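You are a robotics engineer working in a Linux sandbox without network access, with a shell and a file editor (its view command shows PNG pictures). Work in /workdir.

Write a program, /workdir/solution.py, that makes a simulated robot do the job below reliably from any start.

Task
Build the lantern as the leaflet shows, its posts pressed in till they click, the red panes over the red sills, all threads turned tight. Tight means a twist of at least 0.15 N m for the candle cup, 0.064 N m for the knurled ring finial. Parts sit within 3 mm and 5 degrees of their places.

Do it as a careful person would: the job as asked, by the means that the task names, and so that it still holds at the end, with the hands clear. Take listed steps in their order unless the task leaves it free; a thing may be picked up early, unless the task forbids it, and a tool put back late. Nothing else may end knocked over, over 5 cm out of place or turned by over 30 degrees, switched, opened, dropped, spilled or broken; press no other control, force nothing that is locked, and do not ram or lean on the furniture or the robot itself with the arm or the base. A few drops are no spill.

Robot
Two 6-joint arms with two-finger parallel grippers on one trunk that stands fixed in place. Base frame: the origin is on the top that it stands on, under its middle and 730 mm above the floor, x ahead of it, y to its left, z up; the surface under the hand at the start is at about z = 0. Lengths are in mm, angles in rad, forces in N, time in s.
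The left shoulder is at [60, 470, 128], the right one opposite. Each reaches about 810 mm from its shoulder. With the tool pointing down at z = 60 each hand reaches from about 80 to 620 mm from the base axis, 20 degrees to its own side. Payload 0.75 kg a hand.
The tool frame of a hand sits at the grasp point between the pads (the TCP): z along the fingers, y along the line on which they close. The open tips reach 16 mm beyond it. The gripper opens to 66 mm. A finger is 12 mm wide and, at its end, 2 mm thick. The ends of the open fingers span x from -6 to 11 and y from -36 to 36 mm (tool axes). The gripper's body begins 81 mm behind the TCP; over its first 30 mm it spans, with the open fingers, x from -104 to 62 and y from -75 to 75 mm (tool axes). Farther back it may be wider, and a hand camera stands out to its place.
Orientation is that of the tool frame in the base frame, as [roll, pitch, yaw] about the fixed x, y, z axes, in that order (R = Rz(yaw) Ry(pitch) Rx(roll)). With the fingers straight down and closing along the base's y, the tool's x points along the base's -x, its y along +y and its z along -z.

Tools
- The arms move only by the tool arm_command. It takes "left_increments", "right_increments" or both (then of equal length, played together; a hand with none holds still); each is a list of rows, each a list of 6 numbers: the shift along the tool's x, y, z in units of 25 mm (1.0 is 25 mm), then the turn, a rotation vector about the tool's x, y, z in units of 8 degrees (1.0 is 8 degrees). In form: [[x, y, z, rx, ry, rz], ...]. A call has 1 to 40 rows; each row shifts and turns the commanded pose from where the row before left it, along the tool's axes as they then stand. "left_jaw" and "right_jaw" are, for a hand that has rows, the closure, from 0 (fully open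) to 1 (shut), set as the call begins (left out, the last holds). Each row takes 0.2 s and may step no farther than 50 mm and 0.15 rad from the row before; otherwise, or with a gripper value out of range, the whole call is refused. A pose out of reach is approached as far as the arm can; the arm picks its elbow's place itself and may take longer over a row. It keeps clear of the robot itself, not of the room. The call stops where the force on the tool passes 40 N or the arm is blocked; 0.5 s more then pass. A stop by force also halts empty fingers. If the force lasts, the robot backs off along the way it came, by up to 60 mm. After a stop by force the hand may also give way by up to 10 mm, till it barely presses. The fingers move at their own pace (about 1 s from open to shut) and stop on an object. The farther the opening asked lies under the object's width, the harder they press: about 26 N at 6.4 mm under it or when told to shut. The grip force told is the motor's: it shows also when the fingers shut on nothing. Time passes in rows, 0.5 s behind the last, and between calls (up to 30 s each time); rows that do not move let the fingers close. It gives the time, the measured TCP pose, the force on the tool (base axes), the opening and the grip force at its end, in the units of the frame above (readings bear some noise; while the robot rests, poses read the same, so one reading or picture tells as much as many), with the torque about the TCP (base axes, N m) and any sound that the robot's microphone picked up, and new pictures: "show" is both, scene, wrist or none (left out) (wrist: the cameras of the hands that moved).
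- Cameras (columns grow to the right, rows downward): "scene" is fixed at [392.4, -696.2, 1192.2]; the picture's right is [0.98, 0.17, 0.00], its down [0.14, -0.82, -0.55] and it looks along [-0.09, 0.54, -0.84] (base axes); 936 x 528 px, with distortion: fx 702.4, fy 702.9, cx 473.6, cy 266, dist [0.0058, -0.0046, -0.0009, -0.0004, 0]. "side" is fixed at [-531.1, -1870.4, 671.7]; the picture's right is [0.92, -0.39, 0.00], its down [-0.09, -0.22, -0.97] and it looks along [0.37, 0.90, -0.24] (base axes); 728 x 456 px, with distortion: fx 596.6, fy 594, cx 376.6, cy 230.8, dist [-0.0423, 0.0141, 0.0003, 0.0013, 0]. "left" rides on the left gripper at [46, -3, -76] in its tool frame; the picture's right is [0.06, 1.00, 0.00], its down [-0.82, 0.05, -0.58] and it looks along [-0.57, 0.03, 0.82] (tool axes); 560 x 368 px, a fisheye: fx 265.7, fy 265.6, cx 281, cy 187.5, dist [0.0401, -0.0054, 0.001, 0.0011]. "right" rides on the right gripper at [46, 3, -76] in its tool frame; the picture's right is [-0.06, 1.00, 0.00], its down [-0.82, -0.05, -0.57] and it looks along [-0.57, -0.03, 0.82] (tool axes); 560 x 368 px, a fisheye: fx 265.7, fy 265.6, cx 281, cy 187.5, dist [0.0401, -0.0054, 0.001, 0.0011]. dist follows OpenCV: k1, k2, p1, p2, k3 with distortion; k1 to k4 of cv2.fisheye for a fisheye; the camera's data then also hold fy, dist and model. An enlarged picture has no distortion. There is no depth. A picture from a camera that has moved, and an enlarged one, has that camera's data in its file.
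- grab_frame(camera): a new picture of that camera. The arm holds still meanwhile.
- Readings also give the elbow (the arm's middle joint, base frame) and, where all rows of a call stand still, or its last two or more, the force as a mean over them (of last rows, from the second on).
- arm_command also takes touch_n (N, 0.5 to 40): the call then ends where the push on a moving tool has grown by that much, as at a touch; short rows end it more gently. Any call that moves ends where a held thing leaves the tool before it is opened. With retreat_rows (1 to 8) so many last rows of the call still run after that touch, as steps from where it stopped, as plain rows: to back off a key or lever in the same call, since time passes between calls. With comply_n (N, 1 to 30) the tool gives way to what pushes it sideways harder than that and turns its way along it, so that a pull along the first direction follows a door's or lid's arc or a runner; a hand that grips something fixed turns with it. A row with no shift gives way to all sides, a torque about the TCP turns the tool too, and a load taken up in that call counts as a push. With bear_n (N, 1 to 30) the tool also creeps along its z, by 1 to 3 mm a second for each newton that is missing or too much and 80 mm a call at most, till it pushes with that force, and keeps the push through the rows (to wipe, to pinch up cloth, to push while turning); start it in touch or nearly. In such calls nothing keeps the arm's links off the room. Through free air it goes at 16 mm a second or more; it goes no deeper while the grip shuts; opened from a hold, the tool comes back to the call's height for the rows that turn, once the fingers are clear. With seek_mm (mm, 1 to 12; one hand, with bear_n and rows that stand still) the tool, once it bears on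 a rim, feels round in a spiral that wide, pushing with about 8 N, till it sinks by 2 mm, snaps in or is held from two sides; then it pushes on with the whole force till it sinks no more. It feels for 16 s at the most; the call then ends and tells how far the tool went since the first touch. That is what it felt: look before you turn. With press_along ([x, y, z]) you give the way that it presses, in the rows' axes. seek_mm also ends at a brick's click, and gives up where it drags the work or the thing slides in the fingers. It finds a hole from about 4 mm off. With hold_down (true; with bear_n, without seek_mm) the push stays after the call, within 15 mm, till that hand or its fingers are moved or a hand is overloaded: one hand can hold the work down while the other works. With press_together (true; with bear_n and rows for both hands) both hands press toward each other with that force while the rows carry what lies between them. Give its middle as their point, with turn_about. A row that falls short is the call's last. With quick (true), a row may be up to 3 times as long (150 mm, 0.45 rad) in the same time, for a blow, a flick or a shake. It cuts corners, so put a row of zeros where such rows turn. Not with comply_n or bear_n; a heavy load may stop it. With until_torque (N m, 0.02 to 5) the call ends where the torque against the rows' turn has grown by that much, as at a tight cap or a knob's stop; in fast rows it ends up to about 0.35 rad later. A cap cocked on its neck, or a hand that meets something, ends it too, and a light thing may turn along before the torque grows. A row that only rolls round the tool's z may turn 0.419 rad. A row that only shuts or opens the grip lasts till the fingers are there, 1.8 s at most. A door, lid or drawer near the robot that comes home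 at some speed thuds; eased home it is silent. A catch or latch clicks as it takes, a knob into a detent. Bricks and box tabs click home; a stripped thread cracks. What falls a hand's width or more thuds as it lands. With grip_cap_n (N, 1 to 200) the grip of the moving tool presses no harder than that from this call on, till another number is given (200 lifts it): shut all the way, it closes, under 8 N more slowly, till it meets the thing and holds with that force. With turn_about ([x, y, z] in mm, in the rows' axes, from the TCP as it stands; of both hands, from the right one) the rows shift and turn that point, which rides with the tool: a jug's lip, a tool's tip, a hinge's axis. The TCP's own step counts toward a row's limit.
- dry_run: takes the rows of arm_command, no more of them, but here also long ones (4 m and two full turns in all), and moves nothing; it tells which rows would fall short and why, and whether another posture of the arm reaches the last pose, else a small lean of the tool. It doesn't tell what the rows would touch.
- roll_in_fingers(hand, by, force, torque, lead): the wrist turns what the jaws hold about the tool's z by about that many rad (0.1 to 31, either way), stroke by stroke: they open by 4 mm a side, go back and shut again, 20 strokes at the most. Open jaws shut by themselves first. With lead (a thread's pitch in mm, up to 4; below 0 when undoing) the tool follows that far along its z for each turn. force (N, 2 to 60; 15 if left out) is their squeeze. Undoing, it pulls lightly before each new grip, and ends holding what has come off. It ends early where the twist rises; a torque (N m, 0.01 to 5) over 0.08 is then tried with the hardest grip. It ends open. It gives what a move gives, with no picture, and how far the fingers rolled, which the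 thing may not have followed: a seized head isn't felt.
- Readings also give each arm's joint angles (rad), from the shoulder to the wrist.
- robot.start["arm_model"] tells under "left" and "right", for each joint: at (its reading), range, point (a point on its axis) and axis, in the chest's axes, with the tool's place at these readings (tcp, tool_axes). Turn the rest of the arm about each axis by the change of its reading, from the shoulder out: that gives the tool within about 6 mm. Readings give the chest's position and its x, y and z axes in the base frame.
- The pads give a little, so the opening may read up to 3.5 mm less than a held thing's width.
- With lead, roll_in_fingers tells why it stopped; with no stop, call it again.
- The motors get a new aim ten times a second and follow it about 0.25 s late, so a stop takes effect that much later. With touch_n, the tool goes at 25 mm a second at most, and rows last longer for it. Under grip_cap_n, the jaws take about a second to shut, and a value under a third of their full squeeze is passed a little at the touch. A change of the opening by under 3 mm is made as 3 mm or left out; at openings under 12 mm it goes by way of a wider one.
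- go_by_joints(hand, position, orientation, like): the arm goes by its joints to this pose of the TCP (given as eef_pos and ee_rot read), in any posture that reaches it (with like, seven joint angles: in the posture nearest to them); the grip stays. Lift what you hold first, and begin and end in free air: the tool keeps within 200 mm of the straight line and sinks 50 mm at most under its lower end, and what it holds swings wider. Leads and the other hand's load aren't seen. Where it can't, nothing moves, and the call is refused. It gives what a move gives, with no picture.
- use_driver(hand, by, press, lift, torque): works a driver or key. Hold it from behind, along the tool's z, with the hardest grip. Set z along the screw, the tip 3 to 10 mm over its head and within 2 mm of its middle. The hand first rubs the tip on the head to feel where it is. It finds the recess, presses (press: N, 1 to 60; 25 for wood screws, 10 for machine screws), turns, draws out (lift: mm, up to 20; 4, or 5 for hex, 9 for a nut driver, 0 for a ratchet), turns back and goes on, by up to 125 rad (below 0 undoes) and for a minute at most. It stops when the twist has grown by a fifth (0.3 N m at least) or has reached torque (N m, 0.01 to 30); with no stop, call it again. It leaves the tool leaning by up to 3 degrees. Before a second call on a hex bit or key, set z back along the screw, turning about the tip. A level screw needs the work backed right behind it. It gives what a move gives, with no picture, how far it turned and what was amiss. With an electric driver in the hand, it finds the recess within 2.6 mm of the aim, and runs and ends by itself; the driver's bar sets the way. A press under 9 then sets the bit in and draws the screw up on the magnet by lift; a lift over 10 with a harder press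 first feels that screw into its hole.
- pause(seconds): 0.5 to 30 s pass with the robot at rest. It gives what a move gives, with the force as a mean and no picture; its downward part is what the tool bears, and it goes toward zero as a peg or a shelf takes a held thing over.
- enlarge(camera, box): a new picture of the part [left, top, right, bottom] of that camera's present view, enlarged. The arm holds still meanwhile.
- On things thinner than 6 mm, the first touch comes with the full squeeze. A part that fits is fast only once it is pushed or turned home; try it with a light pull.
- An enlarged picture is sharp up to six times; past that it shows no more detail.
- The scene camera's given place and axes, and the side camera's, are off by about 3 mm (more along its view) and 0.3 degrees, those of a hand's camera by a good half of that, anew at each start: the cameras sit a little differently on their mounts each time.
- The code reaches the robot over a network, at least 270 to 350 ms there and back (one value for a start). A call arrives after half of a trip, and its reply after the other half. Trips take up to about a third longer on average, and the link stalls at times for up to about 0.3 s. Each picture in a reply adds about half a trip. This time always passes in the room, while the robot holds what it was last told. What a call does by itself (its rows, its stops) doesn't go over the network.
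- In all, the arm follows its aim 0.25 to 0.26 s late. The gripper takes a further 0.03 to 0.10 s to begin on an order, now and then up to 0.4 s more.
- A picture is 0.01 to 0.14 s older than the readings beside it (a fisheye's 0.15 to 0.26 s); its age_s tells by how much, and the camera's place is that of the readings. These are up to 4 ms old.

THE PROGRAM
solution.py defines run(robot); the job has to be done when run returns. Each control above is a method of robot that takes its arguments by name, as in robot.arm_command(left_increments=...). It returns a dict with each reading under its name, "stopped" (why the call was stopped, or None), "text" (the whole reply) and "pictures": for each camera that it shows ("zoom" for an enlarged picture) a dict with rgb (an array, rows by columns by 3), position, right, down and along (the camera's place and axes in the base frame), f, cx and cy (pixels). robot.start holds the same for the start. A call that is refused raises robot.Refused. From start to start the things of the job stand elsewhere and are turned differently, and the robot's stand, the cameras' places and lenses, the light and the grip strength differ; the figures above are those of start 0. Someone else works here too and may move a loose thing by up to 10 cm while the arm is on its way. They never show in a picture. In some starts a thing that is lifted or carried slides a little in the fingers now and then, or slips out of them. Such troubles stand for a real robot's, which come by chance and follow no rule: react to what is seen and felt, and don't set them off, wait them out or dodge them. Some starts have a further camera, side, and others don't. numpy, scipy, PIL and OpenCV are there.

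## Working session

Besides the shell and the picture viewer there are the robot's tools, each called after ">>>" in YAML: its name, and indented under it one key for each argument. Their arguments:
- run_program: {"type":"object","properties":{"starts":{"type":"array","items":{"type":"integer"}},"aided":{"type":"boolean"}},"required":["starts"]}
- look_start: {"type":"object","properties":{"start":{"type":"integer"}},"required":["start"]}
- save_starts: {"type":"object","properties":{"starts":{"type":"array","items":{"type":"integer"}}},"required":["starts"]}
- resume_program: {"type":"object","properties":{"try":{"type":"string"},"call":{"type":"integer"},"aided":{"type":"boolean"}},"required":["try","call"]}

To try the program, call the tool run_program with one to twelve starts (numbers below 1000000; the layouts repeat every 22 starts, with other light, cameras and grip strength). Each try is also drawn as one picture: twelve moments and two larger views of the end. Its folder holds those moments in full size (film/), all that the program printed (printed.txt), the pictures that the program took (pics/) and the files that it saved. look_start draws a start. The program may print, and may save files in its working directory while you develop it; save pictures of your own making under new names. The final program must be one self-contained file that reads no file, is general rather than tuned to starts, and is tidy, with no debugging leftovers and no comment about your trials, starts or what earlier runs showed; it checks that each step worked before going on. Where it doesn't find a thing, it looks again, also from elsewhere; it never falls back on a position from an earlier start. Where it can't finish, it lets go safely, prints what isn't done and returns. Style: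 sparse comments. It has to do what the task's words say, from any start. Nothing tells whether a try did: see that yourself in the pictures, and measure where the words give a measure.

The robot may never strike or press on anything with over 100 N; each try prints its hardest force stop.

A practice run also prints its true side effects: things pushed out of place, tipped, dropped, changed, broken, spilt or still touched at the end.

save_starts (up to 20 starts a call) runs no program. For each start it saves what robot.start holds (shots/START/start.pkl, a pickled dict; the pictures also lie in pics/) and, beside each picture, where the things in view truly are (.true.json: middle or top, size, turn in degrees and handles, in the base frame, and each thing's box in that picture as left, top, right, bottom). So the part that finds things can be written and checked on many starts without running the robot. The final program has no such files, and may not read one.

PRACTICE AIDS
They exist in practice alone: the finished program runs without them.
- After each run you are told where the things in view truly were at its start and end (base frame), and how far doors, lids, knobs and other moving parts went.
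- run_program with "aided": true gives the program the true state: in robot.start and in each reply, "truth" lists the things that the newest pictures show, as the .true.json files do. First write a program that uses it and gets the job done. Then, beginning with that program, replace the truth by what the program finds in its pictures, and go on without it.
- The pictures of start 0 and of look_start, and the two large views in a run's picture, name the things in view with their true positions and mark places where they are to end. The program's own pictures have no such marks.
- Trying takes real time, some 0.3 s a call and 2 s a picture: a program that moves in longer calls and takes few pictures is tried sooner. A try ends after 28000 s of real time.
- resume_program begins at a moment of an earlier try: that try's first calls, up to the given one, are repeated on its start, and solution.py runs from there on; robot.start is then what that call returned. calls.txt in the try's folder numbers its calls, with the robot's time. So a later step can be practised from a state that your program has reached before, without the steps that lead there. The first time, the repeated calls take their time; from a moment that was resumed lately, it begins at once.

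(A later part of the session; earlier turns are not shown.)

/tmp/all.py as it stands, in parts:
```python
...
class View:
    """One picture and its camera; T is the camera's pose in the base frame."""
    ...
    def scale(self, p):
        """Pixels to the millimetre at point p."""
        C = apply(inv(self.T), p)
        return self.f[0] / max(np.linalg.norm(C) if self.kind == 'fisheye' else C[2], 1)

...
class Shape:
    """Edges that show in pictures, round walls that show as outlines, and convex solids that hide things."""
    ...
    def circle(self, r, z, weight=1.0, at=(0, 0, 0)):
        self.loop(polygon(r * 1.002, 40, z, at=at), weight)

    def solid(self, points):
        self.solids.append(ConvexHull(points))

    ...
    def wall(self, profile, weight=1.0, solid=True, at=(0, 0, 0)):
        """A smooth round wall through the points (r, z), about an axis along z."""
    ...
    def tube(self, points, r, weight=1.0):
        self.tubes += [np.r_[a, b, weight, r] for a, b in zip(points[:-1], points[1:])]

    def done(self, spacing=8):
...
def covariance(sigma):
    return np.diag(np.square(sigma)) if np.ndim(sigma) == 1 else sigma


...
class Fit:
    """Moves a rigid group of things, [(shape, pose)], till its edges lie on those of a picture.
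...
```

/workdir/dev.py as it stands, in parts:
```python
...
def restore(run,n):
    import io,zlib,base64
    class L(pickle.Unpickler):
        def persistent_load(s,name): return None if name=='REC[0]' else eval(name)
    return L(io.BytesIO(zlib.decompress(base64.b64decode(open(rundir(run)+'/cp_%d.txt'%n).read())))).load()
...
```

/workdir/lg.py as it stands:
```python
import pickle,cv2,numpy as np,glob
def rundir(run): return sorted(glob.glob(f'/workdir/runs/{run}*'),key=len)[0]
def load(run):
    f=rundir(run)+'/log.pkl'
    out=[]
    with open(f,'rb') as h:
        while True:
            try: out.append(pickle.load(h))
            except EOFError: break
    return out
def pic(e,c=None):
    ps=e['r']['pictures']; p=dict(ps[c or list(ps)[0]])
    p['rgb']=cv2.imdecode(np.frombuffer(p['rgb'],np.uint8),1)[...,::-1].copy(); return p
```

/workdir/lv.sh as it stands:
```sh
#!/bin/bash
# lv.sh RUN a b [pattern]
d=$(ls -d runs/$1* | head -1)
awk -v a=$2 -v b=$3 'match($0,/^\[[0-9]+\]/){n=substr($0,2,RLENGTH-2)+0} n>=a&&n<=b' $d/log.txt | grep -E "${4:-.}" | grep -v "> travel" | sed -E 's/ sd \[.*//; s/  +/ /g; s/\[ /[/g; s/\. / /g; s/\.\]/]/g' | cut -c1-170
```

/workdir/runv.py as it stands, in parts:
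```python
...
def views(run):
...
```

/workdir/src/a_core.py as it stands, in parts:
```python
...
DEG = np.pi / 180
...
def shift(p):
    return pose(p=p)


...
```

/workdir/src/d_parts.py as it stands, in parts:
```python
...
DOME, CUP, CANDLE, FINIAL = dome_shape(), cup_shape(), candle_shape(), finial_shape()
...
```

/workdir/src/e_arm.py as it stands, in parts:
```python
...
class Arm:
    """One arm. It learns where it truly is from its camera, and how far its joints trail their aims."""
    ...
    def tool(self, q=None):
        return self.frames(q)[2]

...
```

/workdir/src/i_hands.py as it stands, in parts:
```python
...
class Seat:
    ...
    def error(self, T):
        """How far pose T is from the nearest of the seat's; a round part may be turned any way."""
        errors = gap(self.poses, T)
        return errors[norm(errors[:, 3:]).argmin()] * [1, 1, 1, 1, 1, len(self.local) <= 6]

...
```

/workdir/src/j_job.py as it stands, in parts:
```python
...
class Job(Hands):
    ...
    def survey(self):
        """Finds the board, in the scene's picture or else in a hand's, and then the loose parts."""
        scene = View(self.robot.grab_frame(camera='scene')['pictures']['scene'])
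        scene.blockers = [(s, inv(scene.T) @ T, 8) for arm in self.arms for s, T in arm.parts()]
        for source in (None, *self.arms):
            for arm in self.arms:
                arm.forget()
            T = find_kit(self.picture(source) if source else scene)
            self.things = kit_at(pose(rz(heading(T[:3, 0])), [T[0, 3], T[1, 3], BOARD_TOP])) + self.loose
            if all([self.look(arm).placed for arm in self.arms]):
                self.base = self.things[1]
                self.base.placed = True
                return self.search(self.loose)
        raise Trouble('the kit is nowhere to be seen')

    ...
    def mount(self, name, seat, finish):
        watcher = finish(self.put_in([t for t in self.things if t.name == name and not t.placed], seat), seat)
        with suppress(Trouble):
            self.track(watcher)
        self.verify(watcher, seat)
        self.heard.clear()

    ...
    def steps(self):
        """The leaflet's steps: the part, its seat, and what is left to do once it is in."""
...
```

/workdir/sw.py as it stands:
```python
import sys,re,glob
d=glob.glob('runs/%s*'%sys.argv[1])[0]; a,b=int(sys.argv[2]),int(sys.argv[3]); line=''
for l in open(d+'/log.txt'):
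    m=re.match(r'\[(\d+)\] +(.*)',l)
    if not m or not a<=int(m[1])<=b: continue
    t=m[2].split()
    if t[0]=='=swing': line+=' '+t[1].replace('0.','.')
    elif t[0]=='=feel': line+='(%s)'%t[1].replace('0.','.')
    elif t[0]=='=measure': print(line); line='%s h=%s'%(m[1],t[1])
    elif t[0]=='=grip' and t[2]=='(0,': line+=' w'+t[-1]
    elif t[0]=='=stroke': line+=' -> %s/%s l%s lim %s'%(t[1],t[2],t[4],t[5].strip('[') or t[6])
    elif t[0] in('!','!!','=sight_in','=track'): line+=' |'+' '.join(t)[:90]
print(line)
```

View /workdir/v/a.png

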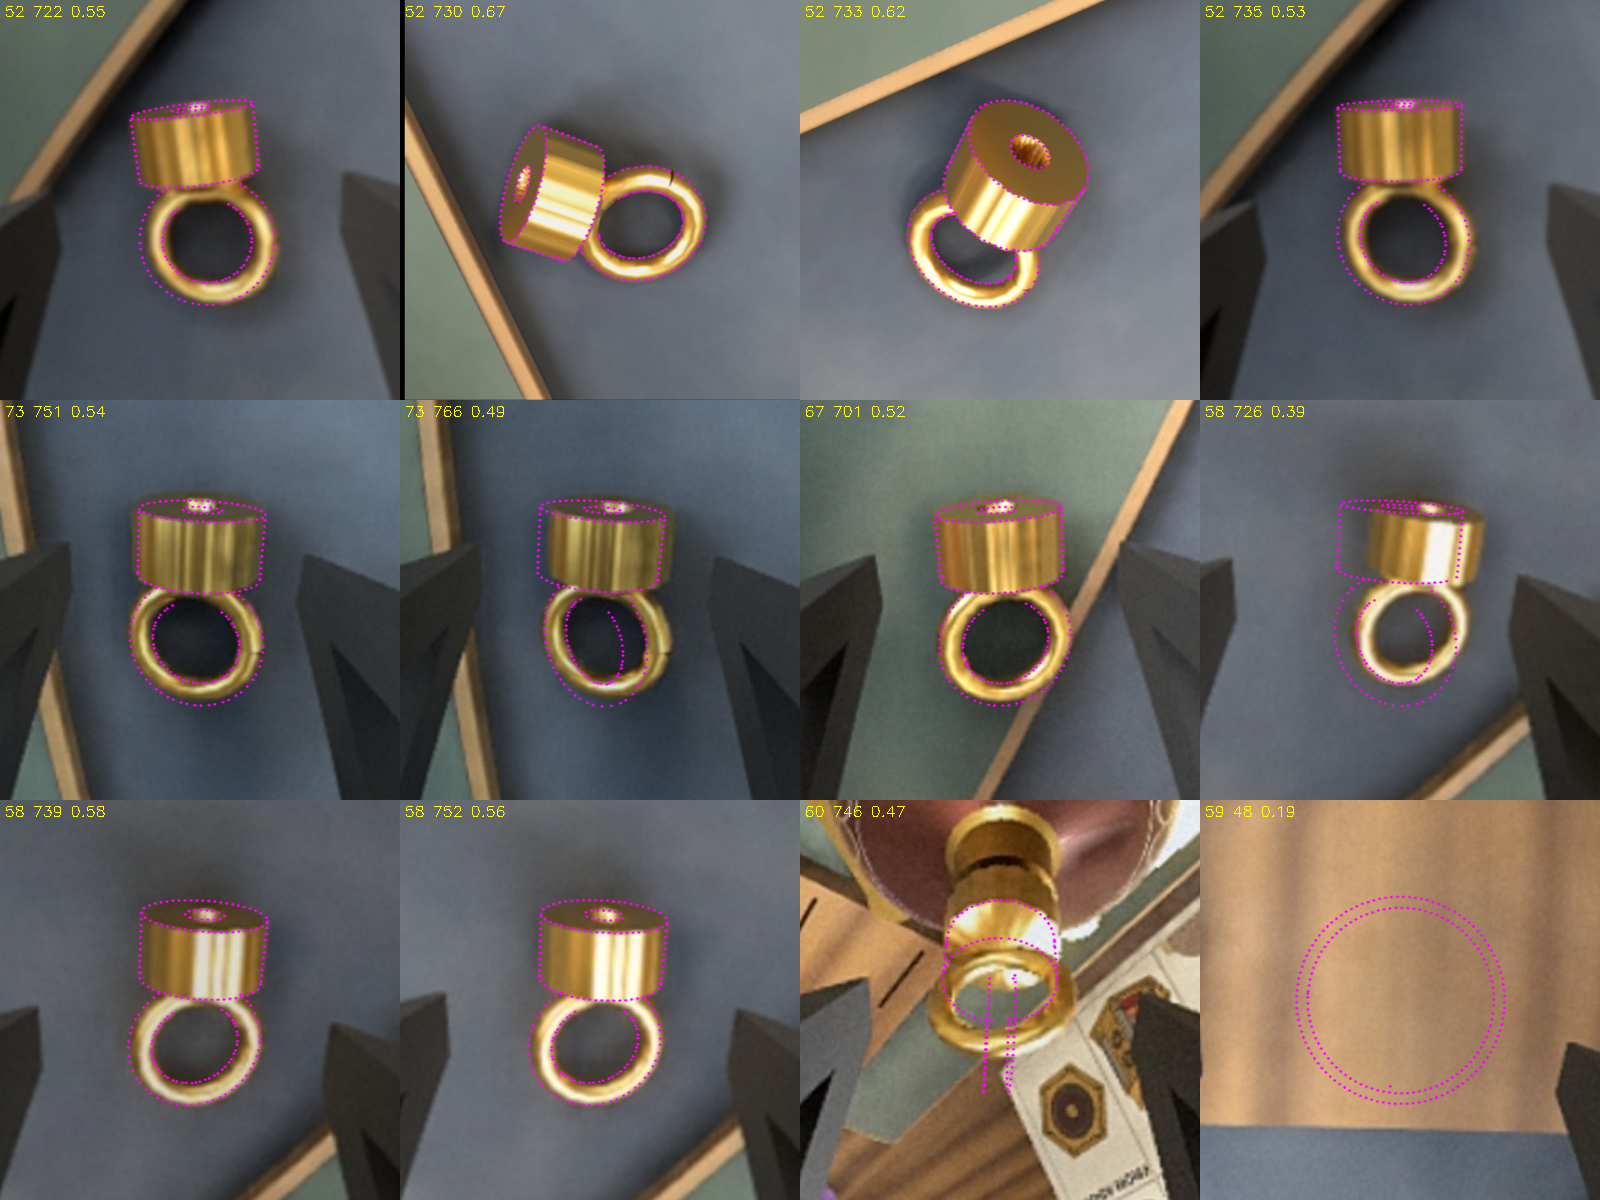

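```bash
cd /workdir && export OMP_NUM_THREADS=1 OPENBLAS_NUM_THREADS=1; cat > m_fin2.py <<'E'
from runv import *
obs=[]
for d in sorted(glob.glob('runs/020_*')):
    V=views(d[5:])
    for n,v in V.items():
        f=[x for x in v.fits if x[0] is FINIAL]
        if f and f[-1][2]>.45 and v.scale(f[-1][1][:3,3])>1.7:
            v.things=[t for t in v.things if t.shape is not FINIAL]; obs.append((d[-2:],n,v.zoom,f[-1][2],v.__dict__|{'things':None},f[-1][1]))
pickle.dump(obs,open('v/fin.pkl','wb')); print(len(obs), sum(o[2] for o in obs))
E
python m_fin2.py; cat > m_fin3.py <<'E'
from dev import *
def mk(r=12.1,h=13,hole=3.8,R=11.8,zc=27.9,t=2.4,cone=16):
    s = Shape(); s.wall([(r, 0), (r, h)]); s.wall([(r, h), (4, cone)], 0)
    for rr, z in ((r, 0), (r, h), (hole, 0)): s.circle(rr, z)
    a = np.linspace(-60, 240, 25) * DEG
    loop = np.c_[R * np.cos(a), 0 * a, zc + R * np.sin(a)]
    s.tube(loop, t, 1.0)
    for ends in zip(loop[:-3:3], loop[3::3]): s.solid(np.vstack([p + 1.6 * np.r_[np.eye(3), -np.eye(3)] for p in ends]))
    return s.done()
def load_obs():
    O=[]
    for run,n,z,sc,d,T in pickle.load(open('v/fin.pkl','rb')):
        v=View.__new__(View); v.__dict__=d; v.tag=(run,n); O.append([v,T,z,sc])
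    return O
def fit(sh,o,search=False):
    cov=covariance((2,2,2,.05,.05,.5)); return Fit(o[0],[(sh,o[1])],o[1]@shift(sh.middle),cov,search=search,effort=3*search)
if __name__=='__main__':
    O=load_obs()
    for o in O: f=fit(FINIAL,o,True); o[1]=f.T; o.append(f.score)
    for z in (0,1): print(z,np.percentile([o[3] for o in O if o[2]==z],[5,25,50,75]),np.percentile([o[4] for o in O if o[2]==z],[5,25,50,75]))
    O=[o for o in O if o[4]>.55][::2]
    p=dict(r=12.1,h=13,hole=3.8,R=11.8,zc=27.9,t=2.4)
    def ev(p,keep=False):
        sh=mk(**p); S=[]
        for o in O:
            f=fit(sh,o); S.append(f.score)
            if keep: o[1]=f.T
        return np.array(S)
    Z=np.array([o[2] for o in O])
    for it in range(3):
        for k in p:
            a,b,c=[ev({**p,k:p[k]+d}).mean() for d in(-.2,0,.2)]
            p[k]+=np.clip(.1*(a-c)/min(a-2*b+c,-1e-6),-.35,.35)
        S=ev(p,True); print({k:round(float(v),2) for k,v in p.items()},S[Z].mean(),S[~Z].mean(),flush=True)
E
time python m_fin3.py
```

```text
199 102
0 [0.53 0.62 0.69 0.8 ] [0.55 0.64 0.7  0.8 ]
1 [0.54 0.65 0.71 0.77] [0.56 0.65 0.71 0.76]
{'r': 12.05, 'h': 12.97, 'hole': 4.02, 'R': 11.81, 'zc': 27.55, 't': 2.44} 0.7358239 0.7252211
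{'r': 12.04, 'h': 12.84, 'hole': 3.97, 'R': 11.76, 'zc': 27.59, 't': 2.44} 0.7445619 0.72844994
{'r': 12.01, 'h': 12.84, 'hole': 3.96, 'R': 11.74, 'zc': 27.58, 't': 2.43} 0.74456185 0.7285782
real	1m7.732s
user	1m7.317s
sys	0m0.404s
```

```bash
cd /workdir && ./lv.sh 020_start58 672 712 | cut -c1-200
```

```text
[672] > vantage right 
[673] look right zoom 0.86/0.85 corr [-0.3 0 -0.7 -0 -0.1 0 ]
[673] fit DOME score 0.84/0.70 n 396 x [-0.2 0.2 -0.6 0 -0.1 0.2]
[673] SEEN dome [0.6 0.9 1.2 0.9 0.4 0.5] +- [0.7 0.4 0.6] from [0.7 0.4 -0.6] F [-3 4 -1]
[673] =enters dome True
[673] > lower left 
[673] > let_go left 
[674] =grip left (41.2,) 41.2
[674] > withdraw left
[675] > track right
[676] fit BOARD score 0.90/0.80 n 321 x [0.9 -2 -0.3 -0.2 0.2 0.4]
[676] look right 0.90/0.80 corr [-0.8 2 0.4 0.2 -0.2 -0.4]
[676] =track [-1.1 2.9 0 0 0 -0.2]
[676] > verify right 
[676] > sight_in dome right 
[677] look right zoom 0.84/0.70 corr [0.7 -2.1 -0.3 -0.2 0.2 0.3]
[677] fit DOME score 0.81/0.74 n 391 x [1.3 0.5 -0.4 0.1 -0.1 0.5]
[677] =sight_in dome True [0.3 -0 0.2 0.1 -0.1 0.5]
[677] CHECKPOINT dome cpu 233 real 4109 rss 216
[677] STEP 16 finial
[677] > mount 
[677] > take finial right 
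[677] > approach finial right 
[680] look right 0.92/0.51 corr [1.2 0.5 -0.1 0.1 0.1 0 ]
[680] fit FINIAL score 0.66/0.44 n 89 x [0.5 -0 -0.8 -1.1 1.1 -0.4]
[683] look right 0.88/0.34 corr [0.1 -0.1 0.1 0 0 -0 ]
[683] fit FINIAL score 0.67/0.51 n 93 x [0.3 -0 -0.4 0.3 -0.3 0 ]
[684] settle calls 0 left [1 0.5 0.6 -0 0.2 -0.3]
[685] =grip right (0,) 22.8
[687] look right 0.97/0.46 corr [-0.4 0.1 0.1 0 0 0 ]
[687] fit FINIAL score 0.79/0.72 n 99 x [-0.6 0.7 -1 1.4 -0.2 14 ]
[687] =take finial right lean 70 w 22.8 hold [-1.6 -0.6 -1.1 -13.3 1 -4.6]
[687] > insert right 
[687] > bring right 
[690] > line_up right 
[691] look right 0.84/0.72 corr [-0.3 -1.3 0.8 0 0.1 -0 ]
[691] fit FINIAL score 0.82/0.67 n 100 x [0.2 0.1 -0 -0.6 0.2 0 ]
[691] > vantage left 
[693] look left zoom 0.75/0.72 corr [0.1 -1.3 -1 0 0.1 -0.3]
[693] fit FINIAL score 0.71/0.62 n 128 x [0.6 -1 0.3 0.4 -0.7 2.4]
[693] fit FINIAL score 0.70/0.62 n 132 x [0.8 -1 0.4 0.4 -0.8 2.3]
[693] SEEN finial [-5.6 -2.5 16.6 -1.3 1.8 0 ] +- [0.3 1 0.6] from [0 -0.9 -0.5] F [0 0 1]
[696] !! right stopped: stopped in row 3 (right hand): the force on the tool passed its limit at 40 N (the readings are from after the stop); the commanded pose is now th
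[696] ! trouble in line_up the right arm was stopped in row 3 (right hand): the force on the tool passed its limit at 40 N (the readings are from after the stop); the com
[696] ! trouble in insert the right arm was stopped in row 3 (right hand): the force on the tool passed its limit at 40 N (the readings are from after the stop); the comm
[696] ! trouble in mount the right arm was stopped in row 3 (right hand): the force on the tool passed its limit at 40 N (the readings are from after the stop); the comma
[696] > free left
[696] > free right
[697] =grip right (0,) 22.6
[697] > track left
[698] fit BOARD score 0.73/0.64 n 141 x [-0.7 0.4 0.6 -0 0.4 0 ]
[698] look left 0.73/0.64 corr [0.7 -0.4 -0.6 0 -0.4 -0 ]
[698] =track [-1.1 2.9 0 0 0 -0.2]
[698] > mount 
[698] > insert right 
[698] > bring right 
[700] > line_up right 
[701] look right 0.41/0.20 UNPLACED corr [0 0 0 0 0 0]
[701] fit FINIAL score 0.64/0.49 n 99 x [0.1 2.8 -0.1 -2 0.3 4.6]
[701] fit FINIAL score 0.63/0.48 n 97 x [0.6 4.4 -0.2 -3.1 -0 0.9]
[701] > vantage left 
[702] look left zoom 0.31/0.27 UNPLACED corr [0 0 0 0 0 0]
[702] > vantage left 
[704] look left zoom 0.36/0.28 UNPLACED corr [0 0 0 0 0 0]
[704] > vantage left 
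[705] look left zoom 0.38/0.30 UNPLACED corr [0 0 0 0 0 0]
[705] ! trouble in line_up the finial cannot be seen at its place
[705] ! trouble in insert the finial cannot be seen at its place
[705] ! trouble in mount the finial cannot be seen at its place
[705] > free left
[705] > free right
[706] =grip right (0,) 22.0
[706] > track left
[707] fit BOARD score 0.86/0.37 n 227 x [0.2 -0.1 -0.3 -0.1 0.1 0 ]
[707] look left 0.86/0.37 corr [-0.2 0.1 0.3 0.1 -0.1 -0 ]
[707] > vantage left 
[709] fit BOARD score 0.71/0.60 n 361 x [-0.5 -1.4 -1.1 0.2 -0.3 0.2]
[709] look left 0.71/0.60 corr [0.5 1.4 1.1 -0.2 0.3 -0.2]
[709] =track [-1.1 2.9 0 0 0 -0.2]
[709] > put_aside right
[709] > set_down right 
[709] > bring right 
[709] ! trouble in bring the finial cannot be put in as it is held
[709] ! trouble in set_down the finial cannot be put in as it is held
[709] > free right
[710] =grip right (0,) 22.0
[710] > set_down right 
[710] > bring right 
[712] !! right stopped: stopped in row 35 (right hand): the force on the tool passed its limit at 52 N (the readings are from after the stop); the commanded pose is now t
[712] ! trouble in travel the right arm was stopped in row 35 (right hand): the force on the tool passed its limit at 52 N (the readings are from after the stop); the com
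[712] ! trouble in bring the right arm was stopped in row 35 (right hand): the force on the tool passed its limit at 52 N (the readings are from after the stop); the comm
[712] ! trouble in set_down the right arm was stopped in row 35 (right hand): the force on the tool passed its limit at 52 N (the readings are from after the stop); the c
[712] > free right
```

```bash
cd /workdir && export OMP_NUM_THREADS=1 OPENBLAS_NUM_THREADS=1; cat > cl.py <<'E'
from dev import *
L={e['n']:e for e in load(sys.argv[1])}
for n in range(int(sys.argv[2]),int(sys.argv[3])+1):
    e=L[n]; r=e['r']
    if e['name']!='arm_command': print(n,e['name']); continue
    h='left' if 'left_increments' in e['kw'] else 'right'; rows=np.array(e['kw'][h+'_increments'])
    print(n,h,len(rows),'sum',(rows.sum(0)*[25,25,25,8,8,8]).round(1),'t',r['clock'],'q',np.array(r[h+'_joint angles']).round(3).tolist(),'p',r[h+'_eef_pos'],'F',r[h+'_contact_force'],[l[:200] for l in r['text'].split('\n') if not l.startswith(('right','chest','left','clock'))])
E
python cl.py 020_start58 686 712; python runv.py 020_start58 "[691,693,698,701,702,709]" "cols=3,w=520"
```

```text
686 right 7 sum [ 25.2  -1.4 -30.    0.6   2.    0.7] t 1643.8 q [1.576, 0.188, 0.0, 2.119, -0.855, 0.517, -1.747] p [132.0, -47.9, 45.5] F [1.1, -0.1, -3.3] []
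687 grab_frame
688 left 20 sum [130.3 287.4 -25.   -1.4  14.8  -7.6] t 1649.7 q [0.38, -0.302, 0.0, 1.772, 0.051, 1.447, -0.089] p [344.7, 345.1, 268.2] F [3.3, -0.7, 2.4] []
689 right 40 sum [179.1 -89.8 -23.9   6.1  35.  160. ] t 1658.9 q [1.438, 0.368, 0.0, 1.271, -1.15, 1.281, 0.728] p [301.7, 16.6, 284.3] F [-1.0, -5.2, -2.4] []
690 right 14 sum [ 32.6 -11.7  26.5   8.3  -0.5  44.1] t 1662.6 q [1.421, 0.483, 0.0, 1.23, -1.257, 1.353, 1.602] p [322.2, 19.4, 257.3] F [0.1, 0.5, 0.9] []
691 grab_frame
692 left 28 sum [-196.6 -216.7   26.3   23.1  -14.4   67.3] t 1670.6 q [0.667, 0.023, 0.0, 1.447, 0.642, 1.21, -1.014] p [344.3, 103.7, 315.2] F [4.4, -3.2, 2.1] []
693 enlarge
694 right 13 sum [-0.4 -2.8  1.7 -1.3 -0.1  2.6] t 1675.1 q [1.417, 0.482, 0.0, 1.265, -1.272, 1.325, 1.662] p [323.6, 20.6, 248.5] F [-1.1, 4.8, 5.0] []
695 right 8 sum [ 4.4  2.9  5.1  0.5 -1.2 -0.8] t 1677.5 q [1.41, 0.483, 0.0, 1.269, -1.285, 1.319, 1.674] p [327.2, 20.4, 249.1] F [-0.5, -1.2, 0.3] []
696 right 6 sum [-23.3  -4.3 -11.5  -1.3  -0.7   1.4] t 1679.0 q [1.408, 0.483, 0.0, 1.267, -1.272, 1.318, 1.66] p [327.2, 19.8, 247.3] F [-0.1, -0.7, -3.0] ['stops so far: 1, the hardest at 40 N', 'stopped in row 3 (right hand): the force on the tool passed its limit at 40 N (the readings are from after the stop); the commanded pose is now the measured one']
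697 right 3 sum [0. 0. 0. 0. 0. 0.] t 1680.4 q [1.408, 0.483, 0.0, 1.267, -1.272, 1.318, 1.66] p [327.2, 19.8, 247.3] F [-0.1, -1.3, -2.7] ['stops so far: 1, the hardest at 40 N']
698 grab_frame
699 right 40 sum [ -97.8  -19.3   60.7  -64.2   32.4 -107.8] t 1691.0 q [0.784, 0.642, 0.0, 0.794, 0.969, 1.703, -1.138] p [308.7, 8.0, 257.7] F [-0.9, -2.0, 0.4] ['stops so far: 1, the hardest at 40 N']
700 right 11 sum [-10.1 -10.9 -44.2  10.2 -13.6 -23.4] t 1694.1 q [0.674, 0.613, 0.0, 0.977, 1.21, 1.525, -1.677] p [356.5, 5.8, 263.4] F [5.8, 4.9, 1.0] ['stops so far: 1, the hardest at 40 N']
701 grab_frame
702 enlarge
703 left 18 sum [ -0.1 -78.1   0.3 -35.3   2.2 -53.1] t 1700.7 q [1.307, 0.009, 0.0, 1.468, -0.578, 1.189, 0.887] p [274.4, 62.1, 308.4] F [0.7, -2.0, -0.1] ['stops so far: 1, the hardest at 40 N']
704 enlarge
705 enlarge
706 right 3 sum [0. 0. 0. 0. 0. 0.] t 1704.6 q [0.674, 0.613, 0.0, 0.977, 1.21, 1.525, -1.677] p [356.5, 5.8, 263.4] F [7.0, 4.7, 0.0] ['stops so far: 1, the hardest at 40 N']
707 grab_frame
708 left 9 sum [123.3 -11.9  89.5  -0.4  16.9   0.7] t 1708.5 q [1.325, 0.038, 0.0, 1.768, -0.408, 1.063, 0.974] p [229.8, 79.9, 177.4] F [0.5, 0.5, 2.6] ['stops so far: 1, the hardest at 40 N']
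709 grab_frame
710 right 3 sum [0. 0. 0. 0. 0. 0.] t 1711.1 q [0.674, 0.611, 0.0, 0.977, 1.21, 1.525, -1.677] p [356.5, 5.8, 263.4] F [7.1, 5.9, 0.6] ['stops so far: 1, the hardest at 40 N']
711 left 34 sum [-112.2  290.6  -63.4   -3.    17.5    3.6] t 1719.3 q [0.401, -0.286, 0.0, 1.766, 0.028, 1.45, -0.063] p [346.0, 342.6, 264.3] F [3.7, -1.0, 2.0] ['stops so far: 1, the hardest at 40 N']
712 right 37 sum [-15.4 110.9 344.4 -10.5  77.7  59.8] t 1727.4 q [1.319, 0.475, 0.0, 1.379, 0.023, 1.745, -0.33] p [152.7, -90.8, 105.0] F [0.0, -2.2, -0.3] ['stops so far: 2, the hardest at 52 N', 'stopped in row 35 (right hand): the force on the tool passed its limit at 52 N (the readings are from after the stop); the commanded pose is now the measured one']
```

View /workdir/v/a.png

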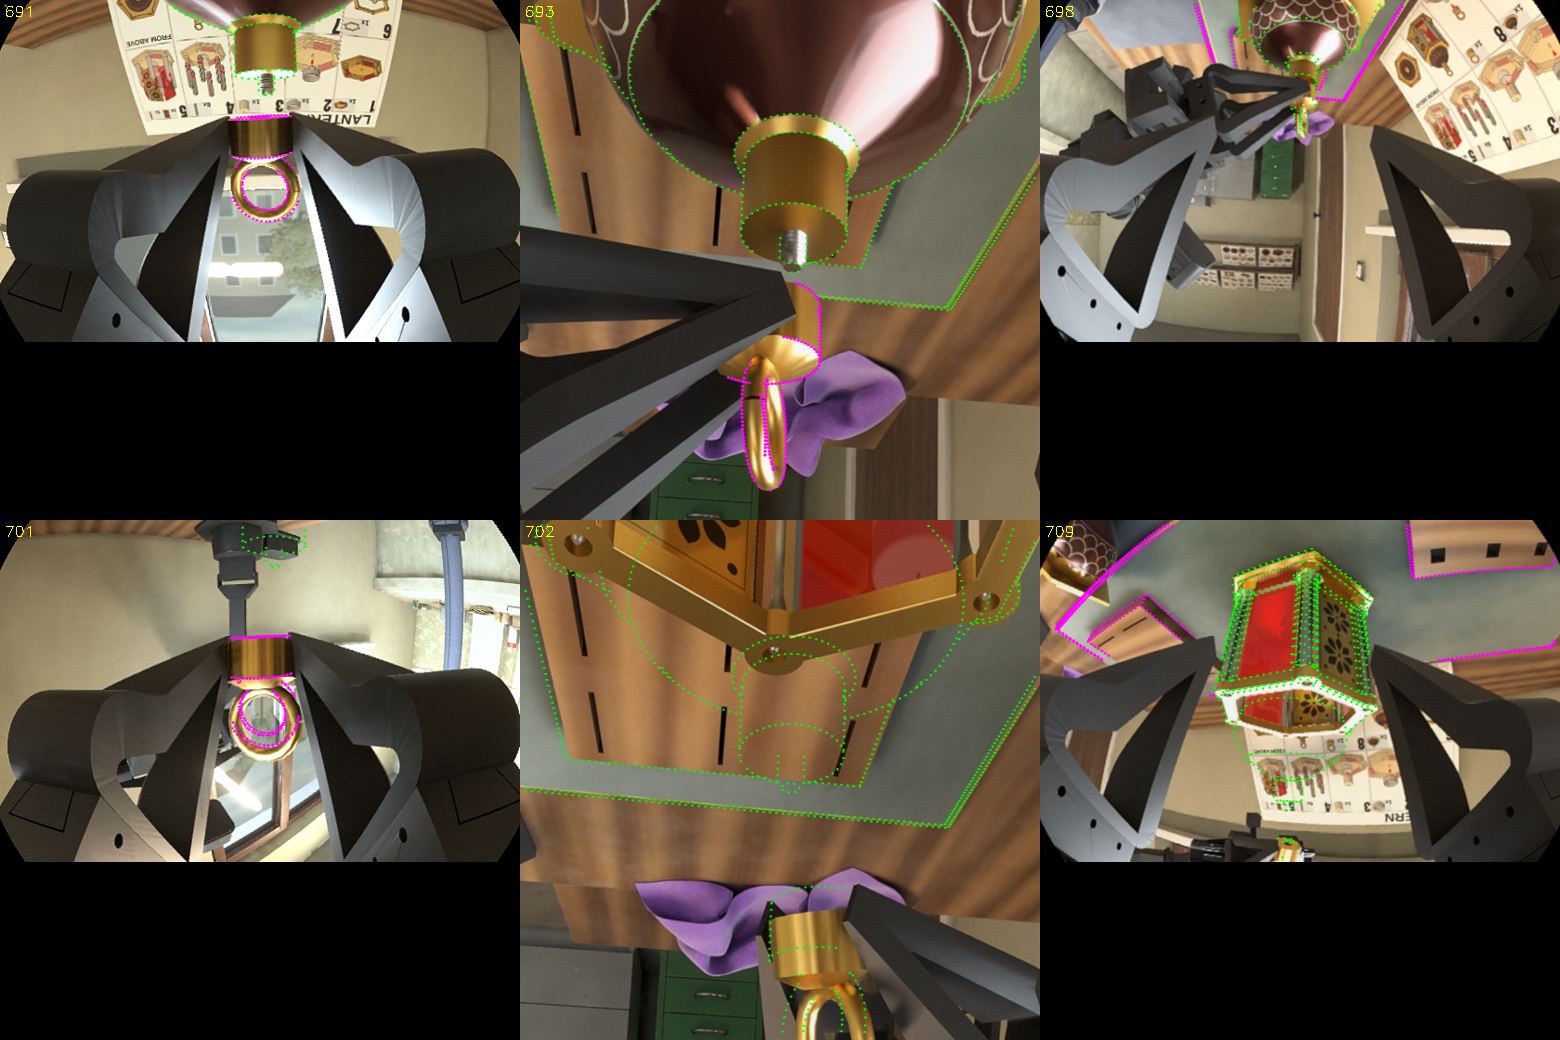

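```bash
cd /workdir && export OMP_NUM_THREADS=1 OPENBLAS_NUM_THREADS=1; cat > rp.py <<'E'
from dev import *
class Replay:
    class Refused(Exception): pass
    def __init__(s,run,n,end): s.L={e['n']:e for e in load(run)}; s.n=n; s.end=end; s.start=None
    def __getattr__(s,name):
        def g(**kw):
            s.n+=1; e=s.L[s.n]
            if s.n>s.end or e['name']!=name or (name=='arm_command' and [k for k in kw if 'incr' in k]!=[k for k in e['kw'] if 'incr' in k]): raise SystemExit('stop at %d: %s vs %s'%(s.n,name,e['name']))
            r=dict(e['r'])
            if r.get('pictures'): r['pictures']={c:pic(e,c) for c in r['pictures']}
            return r
        return g
def replay(run,n,end):
    j=restore(run,n); R=j.robot=Replay(run,n,end)
    for a in j.arms: a.robot=R
    j.sort_sills=lambda:None
    return j,R,list(j.steps())[j.done]
E
cat > t10.py <<'E'
from rp import *
j,R,step=replay('020_start58',677,696)
_n=Arm.nudge
def nudge(s,ch,learn=True):
    q=s.q; a=s.aim; print(R.n+1,'h',step[1].error(s.tool()@s.hold)*[1,1,1,57,57,57],'ask',ch*1e3,'play',s.play.T.ravel()*1e3)
    try: _n(s,ch,learn)
    finally: print('    got',(s.q-q)*1e3,'aim-q before',(a-q)*1e3,'after',(s.aim-s.q)*1e3)
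Arm.nudge=nudge
j.mount(*step)
E
python t10.py 2>&1 | tail -20
```

```text
    self.insert(arm, seat)
    ~~~~~~~~~~~^^^^^^^^^^^
  File "/workdir/src/i_hands.py", line 218, in insert
    self.line_up(arm, seat, polar(min(0.4 * attempt, 1.2), 2.4 * attempt, seat.depth))
    ~~~~~~~~~~~~^^^^^^^^^^^^^^^^^^^^^^^^^^^^^^^^^^^^^^^^^^^^^^^^^^^^^^^^^^^^^^^^^^^^^^
  File "/workdir/src/i_hands.py", line 194, in line_up
    arm.settle(goal, arm.hold[:3, 3], above=4, within=(0.6 * seat.within, 1.8, 0.7 * DEG))
    ~~~~~~~~~~^^^^^^^^^^^^^^^^^^^^^^^^^^^^^^^^^^^^^^^^^^^^^^^^^^^^^^^^^^^^^^^^^^^^^^^^^^^^
  File "/workdir/src/e_arm.py", line 246, in settle
    self.nudge(change / max(np.abs(change).max() / 0.1, 1))
    ~~~~~~~~~~^^^^^^^^^^^^^^^^^^^^^^^^^^^^^^^^^^^^^^^^^^^^^
  File "/workdir/t10.py", line 6, in nudge
    try: _n(s,ch,learn)
         ~~^^^^^^^^^^^^
  File "/workdir/src/e_arm.py", line 226, in nudge
    self.send(np.linspace(taut, before + change + self.lead(before, way), int(np.abs(change).max() / 0.008) + 3))
    ~~~~~~~~~^^^^^^^^^^^^^^^^^^^^^^^^^^^^^^^^^^^^^^^^^^^^^^^^^^^^^^^^^^^^^^^^^^^^^^^^^^^^^^^^^^^^^^^^^^^^^^^^^^^^
  File "/workdir/src/e_arm.py", line 181, in send
    raise Trouble('the %s arm was %s' % (self.name, self.reply['stopped']))
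dev.Trouble: the right arm was stopped in row 3 (right hand): the force on the tool passed its limit at 40 N (the readings are from after the stop); the commanded pose is now the measured one
```

```bash
cd /workdir && export OMP_NUM_THREADS=1 OPENBLAS_NUM_THREADS=1; python t10.py 2>/dev/null; python runv.py 020_start58 "[698]" "cols=1,w=1400,plain=True"
```

```text
694 h [-5.62 -2.44 16.57 -1.3   1.75  0.  ] ask [ -6.25   0.    34.76 -38.07 -30.8   66.13] play [ -5.9   -8.91   4.23  11.72 -14.96   3.38   1.17  12.24   5.63  10.83   2.11  12.39]
    got [ -2.95  -1.55  36.4  -16.36 -29.75  59.12] aim-q before [ -7.18   4.65   0.57 -17.65 -15.1   21.55] after [-10.37 -18.36   8.21 -20.82 -18.13  22.78]
695 h [-3.74 -1.05  8.15  0.32  1.17  0.  ] ask [ -2.68   3.08  -0.   -27.89   0.    12.23] play [ -8.19  -8.91   3.02  -5.61 -15.48   6.63   1.31  12.24   5.42  13.     2.18  12.8 ]
    got [ -5.63   3.78  -0.72 -13.12  -2.25  11.99] aim-q before [-10.37 -18.36   8.21 -20.82 -18.13  22.78] after [ -6.55   2.63   3.74 -33.38 -13.24  19.67]
696 h [ 0.06 -1.31  8.89  0.68  0.46  0.  ] ask [  1.97  -2.13   0.   -10.     0.    -3.29] play [ -6.76  -9.27   3.02 -12.27 -15.48   6.71   1.22  12.2    5.42  13.78   2.18  12.8 ]
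    got [ -1.97  -2.3    1.14  14.05  -3.38 -14.65] aim-q before [ -6.55   2.63   3.74 -33.38 -13.24  19.67] after [0. 0. 0. 0. 0. 0.]
```

View /workdir/v/a.png

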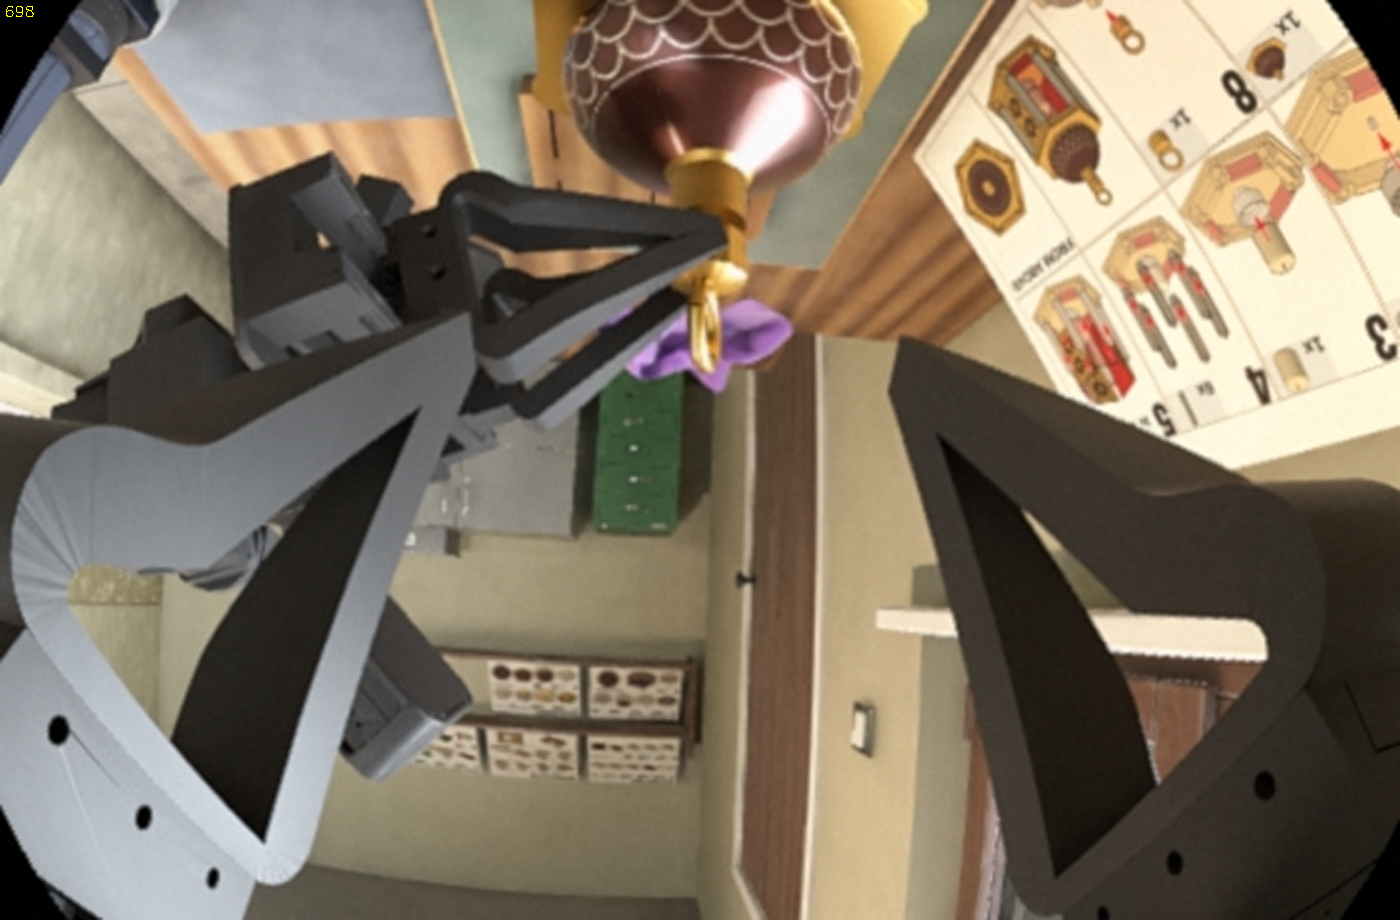

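```bash
cd /workdir && ./lv.sh 020_start60 690 850 'SEEN|enters|trouble|sight_in|=take|!!|settle' | cut -c1-150 | head -40; python sw.py 020_start60 690 850
```

```text
[690] SEEN finial [-4.2 -1.3 19.4 0 0.3 0 ] +- [0.5 1 0.3] from [-0.3 0.9 -0.2] F [2 -6 0]
[695] settle calls 4 left [-0.3 0.3 2.3 -0.2 -0.1 -0.2]
[697] SEEN finial [-0.4 0.3 10.3 -0.1 0 0 ] +- [0.4 0.8 0.3] from [0.2 0.9 -0.5] F [0 -0 -2]
[698] SEEN finial [-0.5 0.4 10.3 -0 0.2 0 ] +- [0.3 0.6 0.4] from [0.2 0.9 -0.5] F [0 -0 -2]
[700] SEEN finial [-0.4 -0.8 6.2 0.5 0.1 0 ] +- [0.4 0.7 0.5] from [0.2 0.9 -0.5] F [-1 7 2]
[700] =enters finial True
[717] settle calls 0 left [0.5 0.8 -0.4 -0.1 -0.5 0.1]
[725] settle calls 3 left [-0.8 0.4 0.1 0.8 0.3 0.2]
[733] settle calls 3 left [-0.5 0.2 0.8 0.1 0.4 -0.2]
[738] settle calls 0 left [0.9 0.1 -0.2 0.2 -0.1 -0.3]
[742] ! trouble in screw_down the finial does not screw down
[742] ! trouble in mount the finial does not screw down
[743] ! trouble in withdraw the left arm cannot reach there
[746] ! trouble in approach the finial is not where it was
[746] ! trouble in take the finial is not where it was
[746] ! trouble in mount the finial is not where it was
[749] > sight_in finial 
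[750] =sight_in finial True [-0.1 -0.1 4.3 -0 0.5 -0 ]
[750] > sight_in finial 
[751] =sight_in finial True [-0.2 -0.1 4.4 -0 0.6 -0 ]
[765] settle calls 0 left [0.8 -0.4 0.3 -0.1 -0.5 0.5]
[770] settle calls 0 left [0.7 0.1 0.9 0.1 0 -0.1]
[775] settle calls 0 left [-0.2 -0.3 0.1 0.1 0.2 -0.1]
[780] settle calls 0 left [-0.4 -0.1 0.5 -0.2 -0.1 -0.1]
[785] settle calls 0 left [-0.3 -0.9 0.9 0.2 0.1 0.2]
[790] settle calls 0 left [0.4 0.8 0.6 -0.2 0.1 -0 ]
[795] settle calls 0 left [0.1 -0.5 1 -0.2 -0.2 0.1]
[800] settle calls 0 left [-0.3 -0.1 0.9 0 0 -0.2]
[805] settle calls 0 left [0.1 -0.4 1.3 0.2 -0.2 0.4]
[824] settle calls 0 left [0.2 0.3 -0.9 0.1 0.1 0.1]
[844] > sight_in finial left 
[845] =sight_in finial True [-0.1 0 0.4 -0 0.5 -0 ]

705 h=5.54 .05 -.03 .03 .03 -.02 .03 .03 .06 .06 -.04
717 h=5.61 w24.2 .05 -> False/2.7 l10 lim 0.19 .01
722 h=5.83 w23.4 .02 -> False/2.7 l10 lim 0.19 -.03
730 h=5.70 w23.2 .08 -> False/2.7 l10 lim 0.19 .00
738 h=5.40 w23.6 .06 -> False/2.7 l10 lim 0.19 |! trouble in screw_down the finial does not screw down |! trouble in mount the finial does not screw down |! trouble in withdraw the left arm cannot reach there |=track [ 0.6 1.3 0. 0. 0. -1.4] |! trouble in approach the finial is not where it was |! trouble in take the finial is not where it was |! trouble in mount the finial is not where it was |=track [ 0.6 1.3 0. 0. 0. -1.4] |=sight_in finial True [-0.1 -0.1 4.3 -0. 0.5 -0. ] |=sight_in finial True [-0.2 -0.1 4.4 -0. 0.6 -0. ]
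753 h=4.65 .04 .02 -.01 .01 -.00 -.02 -.01 .04 .04 -.02
765 h=4.62 w23.0 .05 -> False/2.9 l10 lim 0.17 -.00
770 h=4.35 w23.2 .06 -> False/2.9 l10 lim 0.17 -.07
775 h=3.67 w23.6 .08 -> False/2.9 l10 lim 0.17 -.03
780 h=3.44 w23.3 .08 -> False/2.9 l10 lim 0.17 -.05
785 h=2.98 w23.4 .03 -> False/2.9 l10 lim 0.17 .00
790 h=2.51 w24.5 .05 -> False/2.9 l10 lim 0.17 -.04
795 h=2.03 w24.6 .04 -> False/2.9 l10 lim 0.17 -.04
800 h=1.47 w23.3 .08 -> False/2.9 l10 lim 0.17 -.01
805 h=0.97 w23.5 .05 .00 .03 .05 .04 .03 .08 .07 .04 .05 -.04 .05 .06 .06 .07 -> False/2.9 l10 lim 0.17 -.00
824 h=0.76 w23.6 .05 .04 .06 .07 .10 .13(.12) .13(.14)(.02) -> True/1.0 l10 lim 0.13 |=track [ 0.6 1.3 0. 0. 0. -1.4] |=sight_in finial True [-0.1 0. 0.4 -0. 0.5 -0. ]
```

```bash
cd /workdir && ./lv.sh 020_start72 40 330 'SEEN|enters|trouble in mount|sight_in|=take|!!|STEP' | cut -c1-150; ./lv.sh 020_start72 800 870 'SEEN|enters|trouble in mount|sight_in|=take|!!|STEP|track' | cut -c1-150
```

```text
[60] =take finial right lean 110 w 23.4 hold [1.3 0.2 -0.7 7.4 1.7 -2.7]
[67] STEP 0 candle cup
[75] =take candle cup left lean 30 w 42.6 hold [-0.5 0.1 -0.6 -0 1 -0 ]
[80] SEEN candle cup [-12.1 -6.1 21.6 -0.3 0.2 0 ] +- [0.5 0.7 0.8] from [0.3 0.6 -0.7] F [1 -0 1]
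[88] SEEN candle cup [1.1 -0.3 12.3 0.2 -0.1 0 ] +- [0.5 0.3 0.4] from [0.8 0.2 -0.5] F [-1 1 -2]
[91] SEEN candle cup [-4.5 -4 7.8 0.5 0.1 0 ] +- [0.3 0.5 0.5] from [-0 0.7 -0.7] F [-2 4 5]
[91] =enters candle cup False
[94] SEEN candle cup [0.8 -0.6 13.2 0.5 -0.3 0 ] +- [0.3 0.8 0.8] from [0 0.7 -0.7] F [0 -2 -4]
[96] SEEN candle cup [0.8 -0.7 13.2 0.5 -0.4 0 ] +- [0.3 0.3 0.4] from [0.6 0.3 -0.7] F [0 -2 -4]
[98] SEEN candle cup [-4.9 -4.2 7.8 0.8 0.3 0 ] +- [0.6 0.4 0.7] from [0.6 0.3 -0.7] F [-4 5 7]
[98] =enters candle cup False
[101] SEEN candle cup [1.9 -1.2 12.7 0.6 -0.4 0 ] +- [0.7 0.5 0.8] from [0.6 0.3 -0.7] F [5 -4 -2]
[108] SEEN candle cup [0.2 -1.2 11.8 0.3 0.1 0 ] +- [0.3 0.4 0.4] from [0 0.7 -0.7] F [-3 1 -2]
[110] SEEN candle cup [-3.7 -2.9 7.7 0.8 0.5 0 ] +- [0.3 0.6 0.6] from [-0 0.7 -0.7] F [-5 5 6]
[110] =enters candle cup False
[113] SEEN candle cup [0.6 0.3 8.5 0.6 0 0 ] +- [0.3 0.8 0.8] from [0 0.7 -0.7] F [5 -5 -2]
[122] SEEN candle cup [-2.8 -1.4 12.7 -0.4 0.2 0 ] +- [0.4 0.3 0.4] from [0.8 0.4 -0.5] F [4 -3 -3]
[130] SEEN candle cup [1.8 1.2 12 -0.4 -0.2 0 ] +- [0.4 0.3 0.3] from [0.8 0.4 -0.5] F [1 -1 -1]
[139] SEEN candle cup [-2.8 -2.1 12.5 -0.7 -0 0 ] +- [0.3 0.3 0.4] from [0.4 0.6 -0.7] F [-2 1 -2]
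[147] SEEN candle cup [1.5 1.2 10.9 -0.3 -0.2 0 ] +- [0.3 0.4 0.4] from [0.4 0.6 -0.7] F [-3 2 -2]
[149] SEEN candle cup [-3.2 -1.4 7.7 -0 0.1 0 ] +- [0.4 0.6 0.7] from [0.4 0.6 -0.7] F [-2 5 5]
[149] =enters candle cup False
[152] SEEN candle cup [0.3 2.3 11.7 -0.2 -0.2 0 ] +- [0.5 0.7 0.8] from [0.4 0.6 -0.7] F [1 -2 -4]
[161] SEEN candle cup [-0.8 -0.9 13.3 -0.4 -0.5 0 ] +- [0.5 0.3 0.4] from [0.8 0.2 -0.5] F [-4 3 -2]
[164] SEEN candle cup [-1.4 0.9 7.1 0.2 -0 0 ] +- [0.3 0.5 0.5] from [0 0.7 -0.7] F [2 -0 4]
[164] =enters candle cup False
[167] SEEN candle cup [-1.5 1.2 11.7 0.1 -0.4 0 ] +- [0.3 0.8 0.8] from [0 0.7 -0.7] F [1 -1 -4]
[175] SEEN candle cup [1.7 -1.8 13.4 -0 -0.7 0 ] +- [0.3 0.3 0.4] from [0.6 0.4 -0.7] F [-3 2 -2]
[177] SEEN candle cup [0.7 -1.1 6.8 0.4 -0.2 0 ] +- [0.6 0.4 0.7] from [0.6 0.4 -0.7] F [-3 4 7]
[177] =enters candle cup False
[178] ! trouble in mount the candle cup does not go in
[183] SEEN candle cup [-1.7 1 20.4 0.1 0.3 0 ] +- [0.7 0.5 0.7] from [0.6 0.4 -0.7] F [5 -6 -1]
[192] SEEN candle cup [0.6 -0.8 13.1 -0.2 -0.4 0 ] +- [0.3 0.4 0.4] from [0 0.7 -0.7] F [-1 1 -1]
[195] SEEN candle cup [0 -0.1 4 0.5 -0.1 0 ] +- [0.3 0.6 0.6] from [0 0.7 -0.7] F [-5 6 3]
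[195] =enters candle cup True
[303] > sight_in candle cup left 
[304] =sight_in candle cup True [0 0 -0.1 -0.1 -0.2 0 ]
[304] STEP 1 candle
[318] =take candle right lean 90 w 34.5 hold [0.8 0.3 0 -0 -0.3 0.4]
[325] ! trouble in mount no clear way for the right arm
[802] SEEN brass pane [1.3 -0.4 116.1 0.1 -0.1 -0.5] +- [0.3 0.3 0.3] from [-0.5 -0.6 -0.7] F [1 2 -2]
[810] SEEN brass pane [-1.1 -0.3 115.3 -0.2 0.2 -0.3] +- [0.3 0.3 0.4] from [-0.5 -0.5 -0.7] F [1 3 0]
[818] SEEN brass pane [0.5 1 113.3 -0.1 -0.1 0.1] +- [0.3 0.3 0.4] from [-0.5 -0.5 -0.7] F [-0 -1 -2]
[826] SEEN brass pane [0.4 0.8 113.4 -0.3 -0.2 -0.1] +- [0.3 0.4 0.4] from [-0.5 -0.5 -0.7] F [-2 -8 -4]
[830] SEEN brass pane [0.6 0.1 94.2 1 1.1 -0.3] +- [0.5 0.5 0.5] from [-0.6 0.5 -0.6] F [-2 -5 -1]
[832] SEEN brass pane [0.4 -0.2 79.4 -0 -0.1 -0.1] +- [0.6 0.6 0.7] from [-0.6 0.5 -0.6] F [3 9 2]
[832] =enters brass pane True
[835] > track left
[836] =track [1.2 0.4 0 0 0 -0.1]
[836] > sight_in brass pane left 
[837] =sight_in brass pane False [-2.9 0.3 3 0 -0.2 -0.1]
[837] > sight_in brass pane 
[839] =sight_in brass pane False [-2.9 0.3 3 0 -0.2 -0.1]
[839] > sight_in brass pane 
[840] =sight_in brass pane False [-2.9 0.3 3 0 -0.2 -0.1]
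[840] ! trouble in mount the brass pane does not sit in its place
[842] > track left
[843] =track [1.2 0.4 0 0 0 -0.1]
[853] =take brass pane left lean 10 w 1.2 hold [0.5 -0 -2 0 0 -0 ]
[857] SEEN brass pane [-0.5 -2.7 121.6 -0.5 0.1 -0.5] +- [1.6 0.8 1 ] from [0.8 -0.4 -0.5] F [4 -6 3]
[867] SEEN brass pane [0.9 -0.5 115.7 -0 -0.4 0.1] +- [0.3 0.5 0.4] from [0.2 -0.8 -0.5] F [1 -0 0]
```

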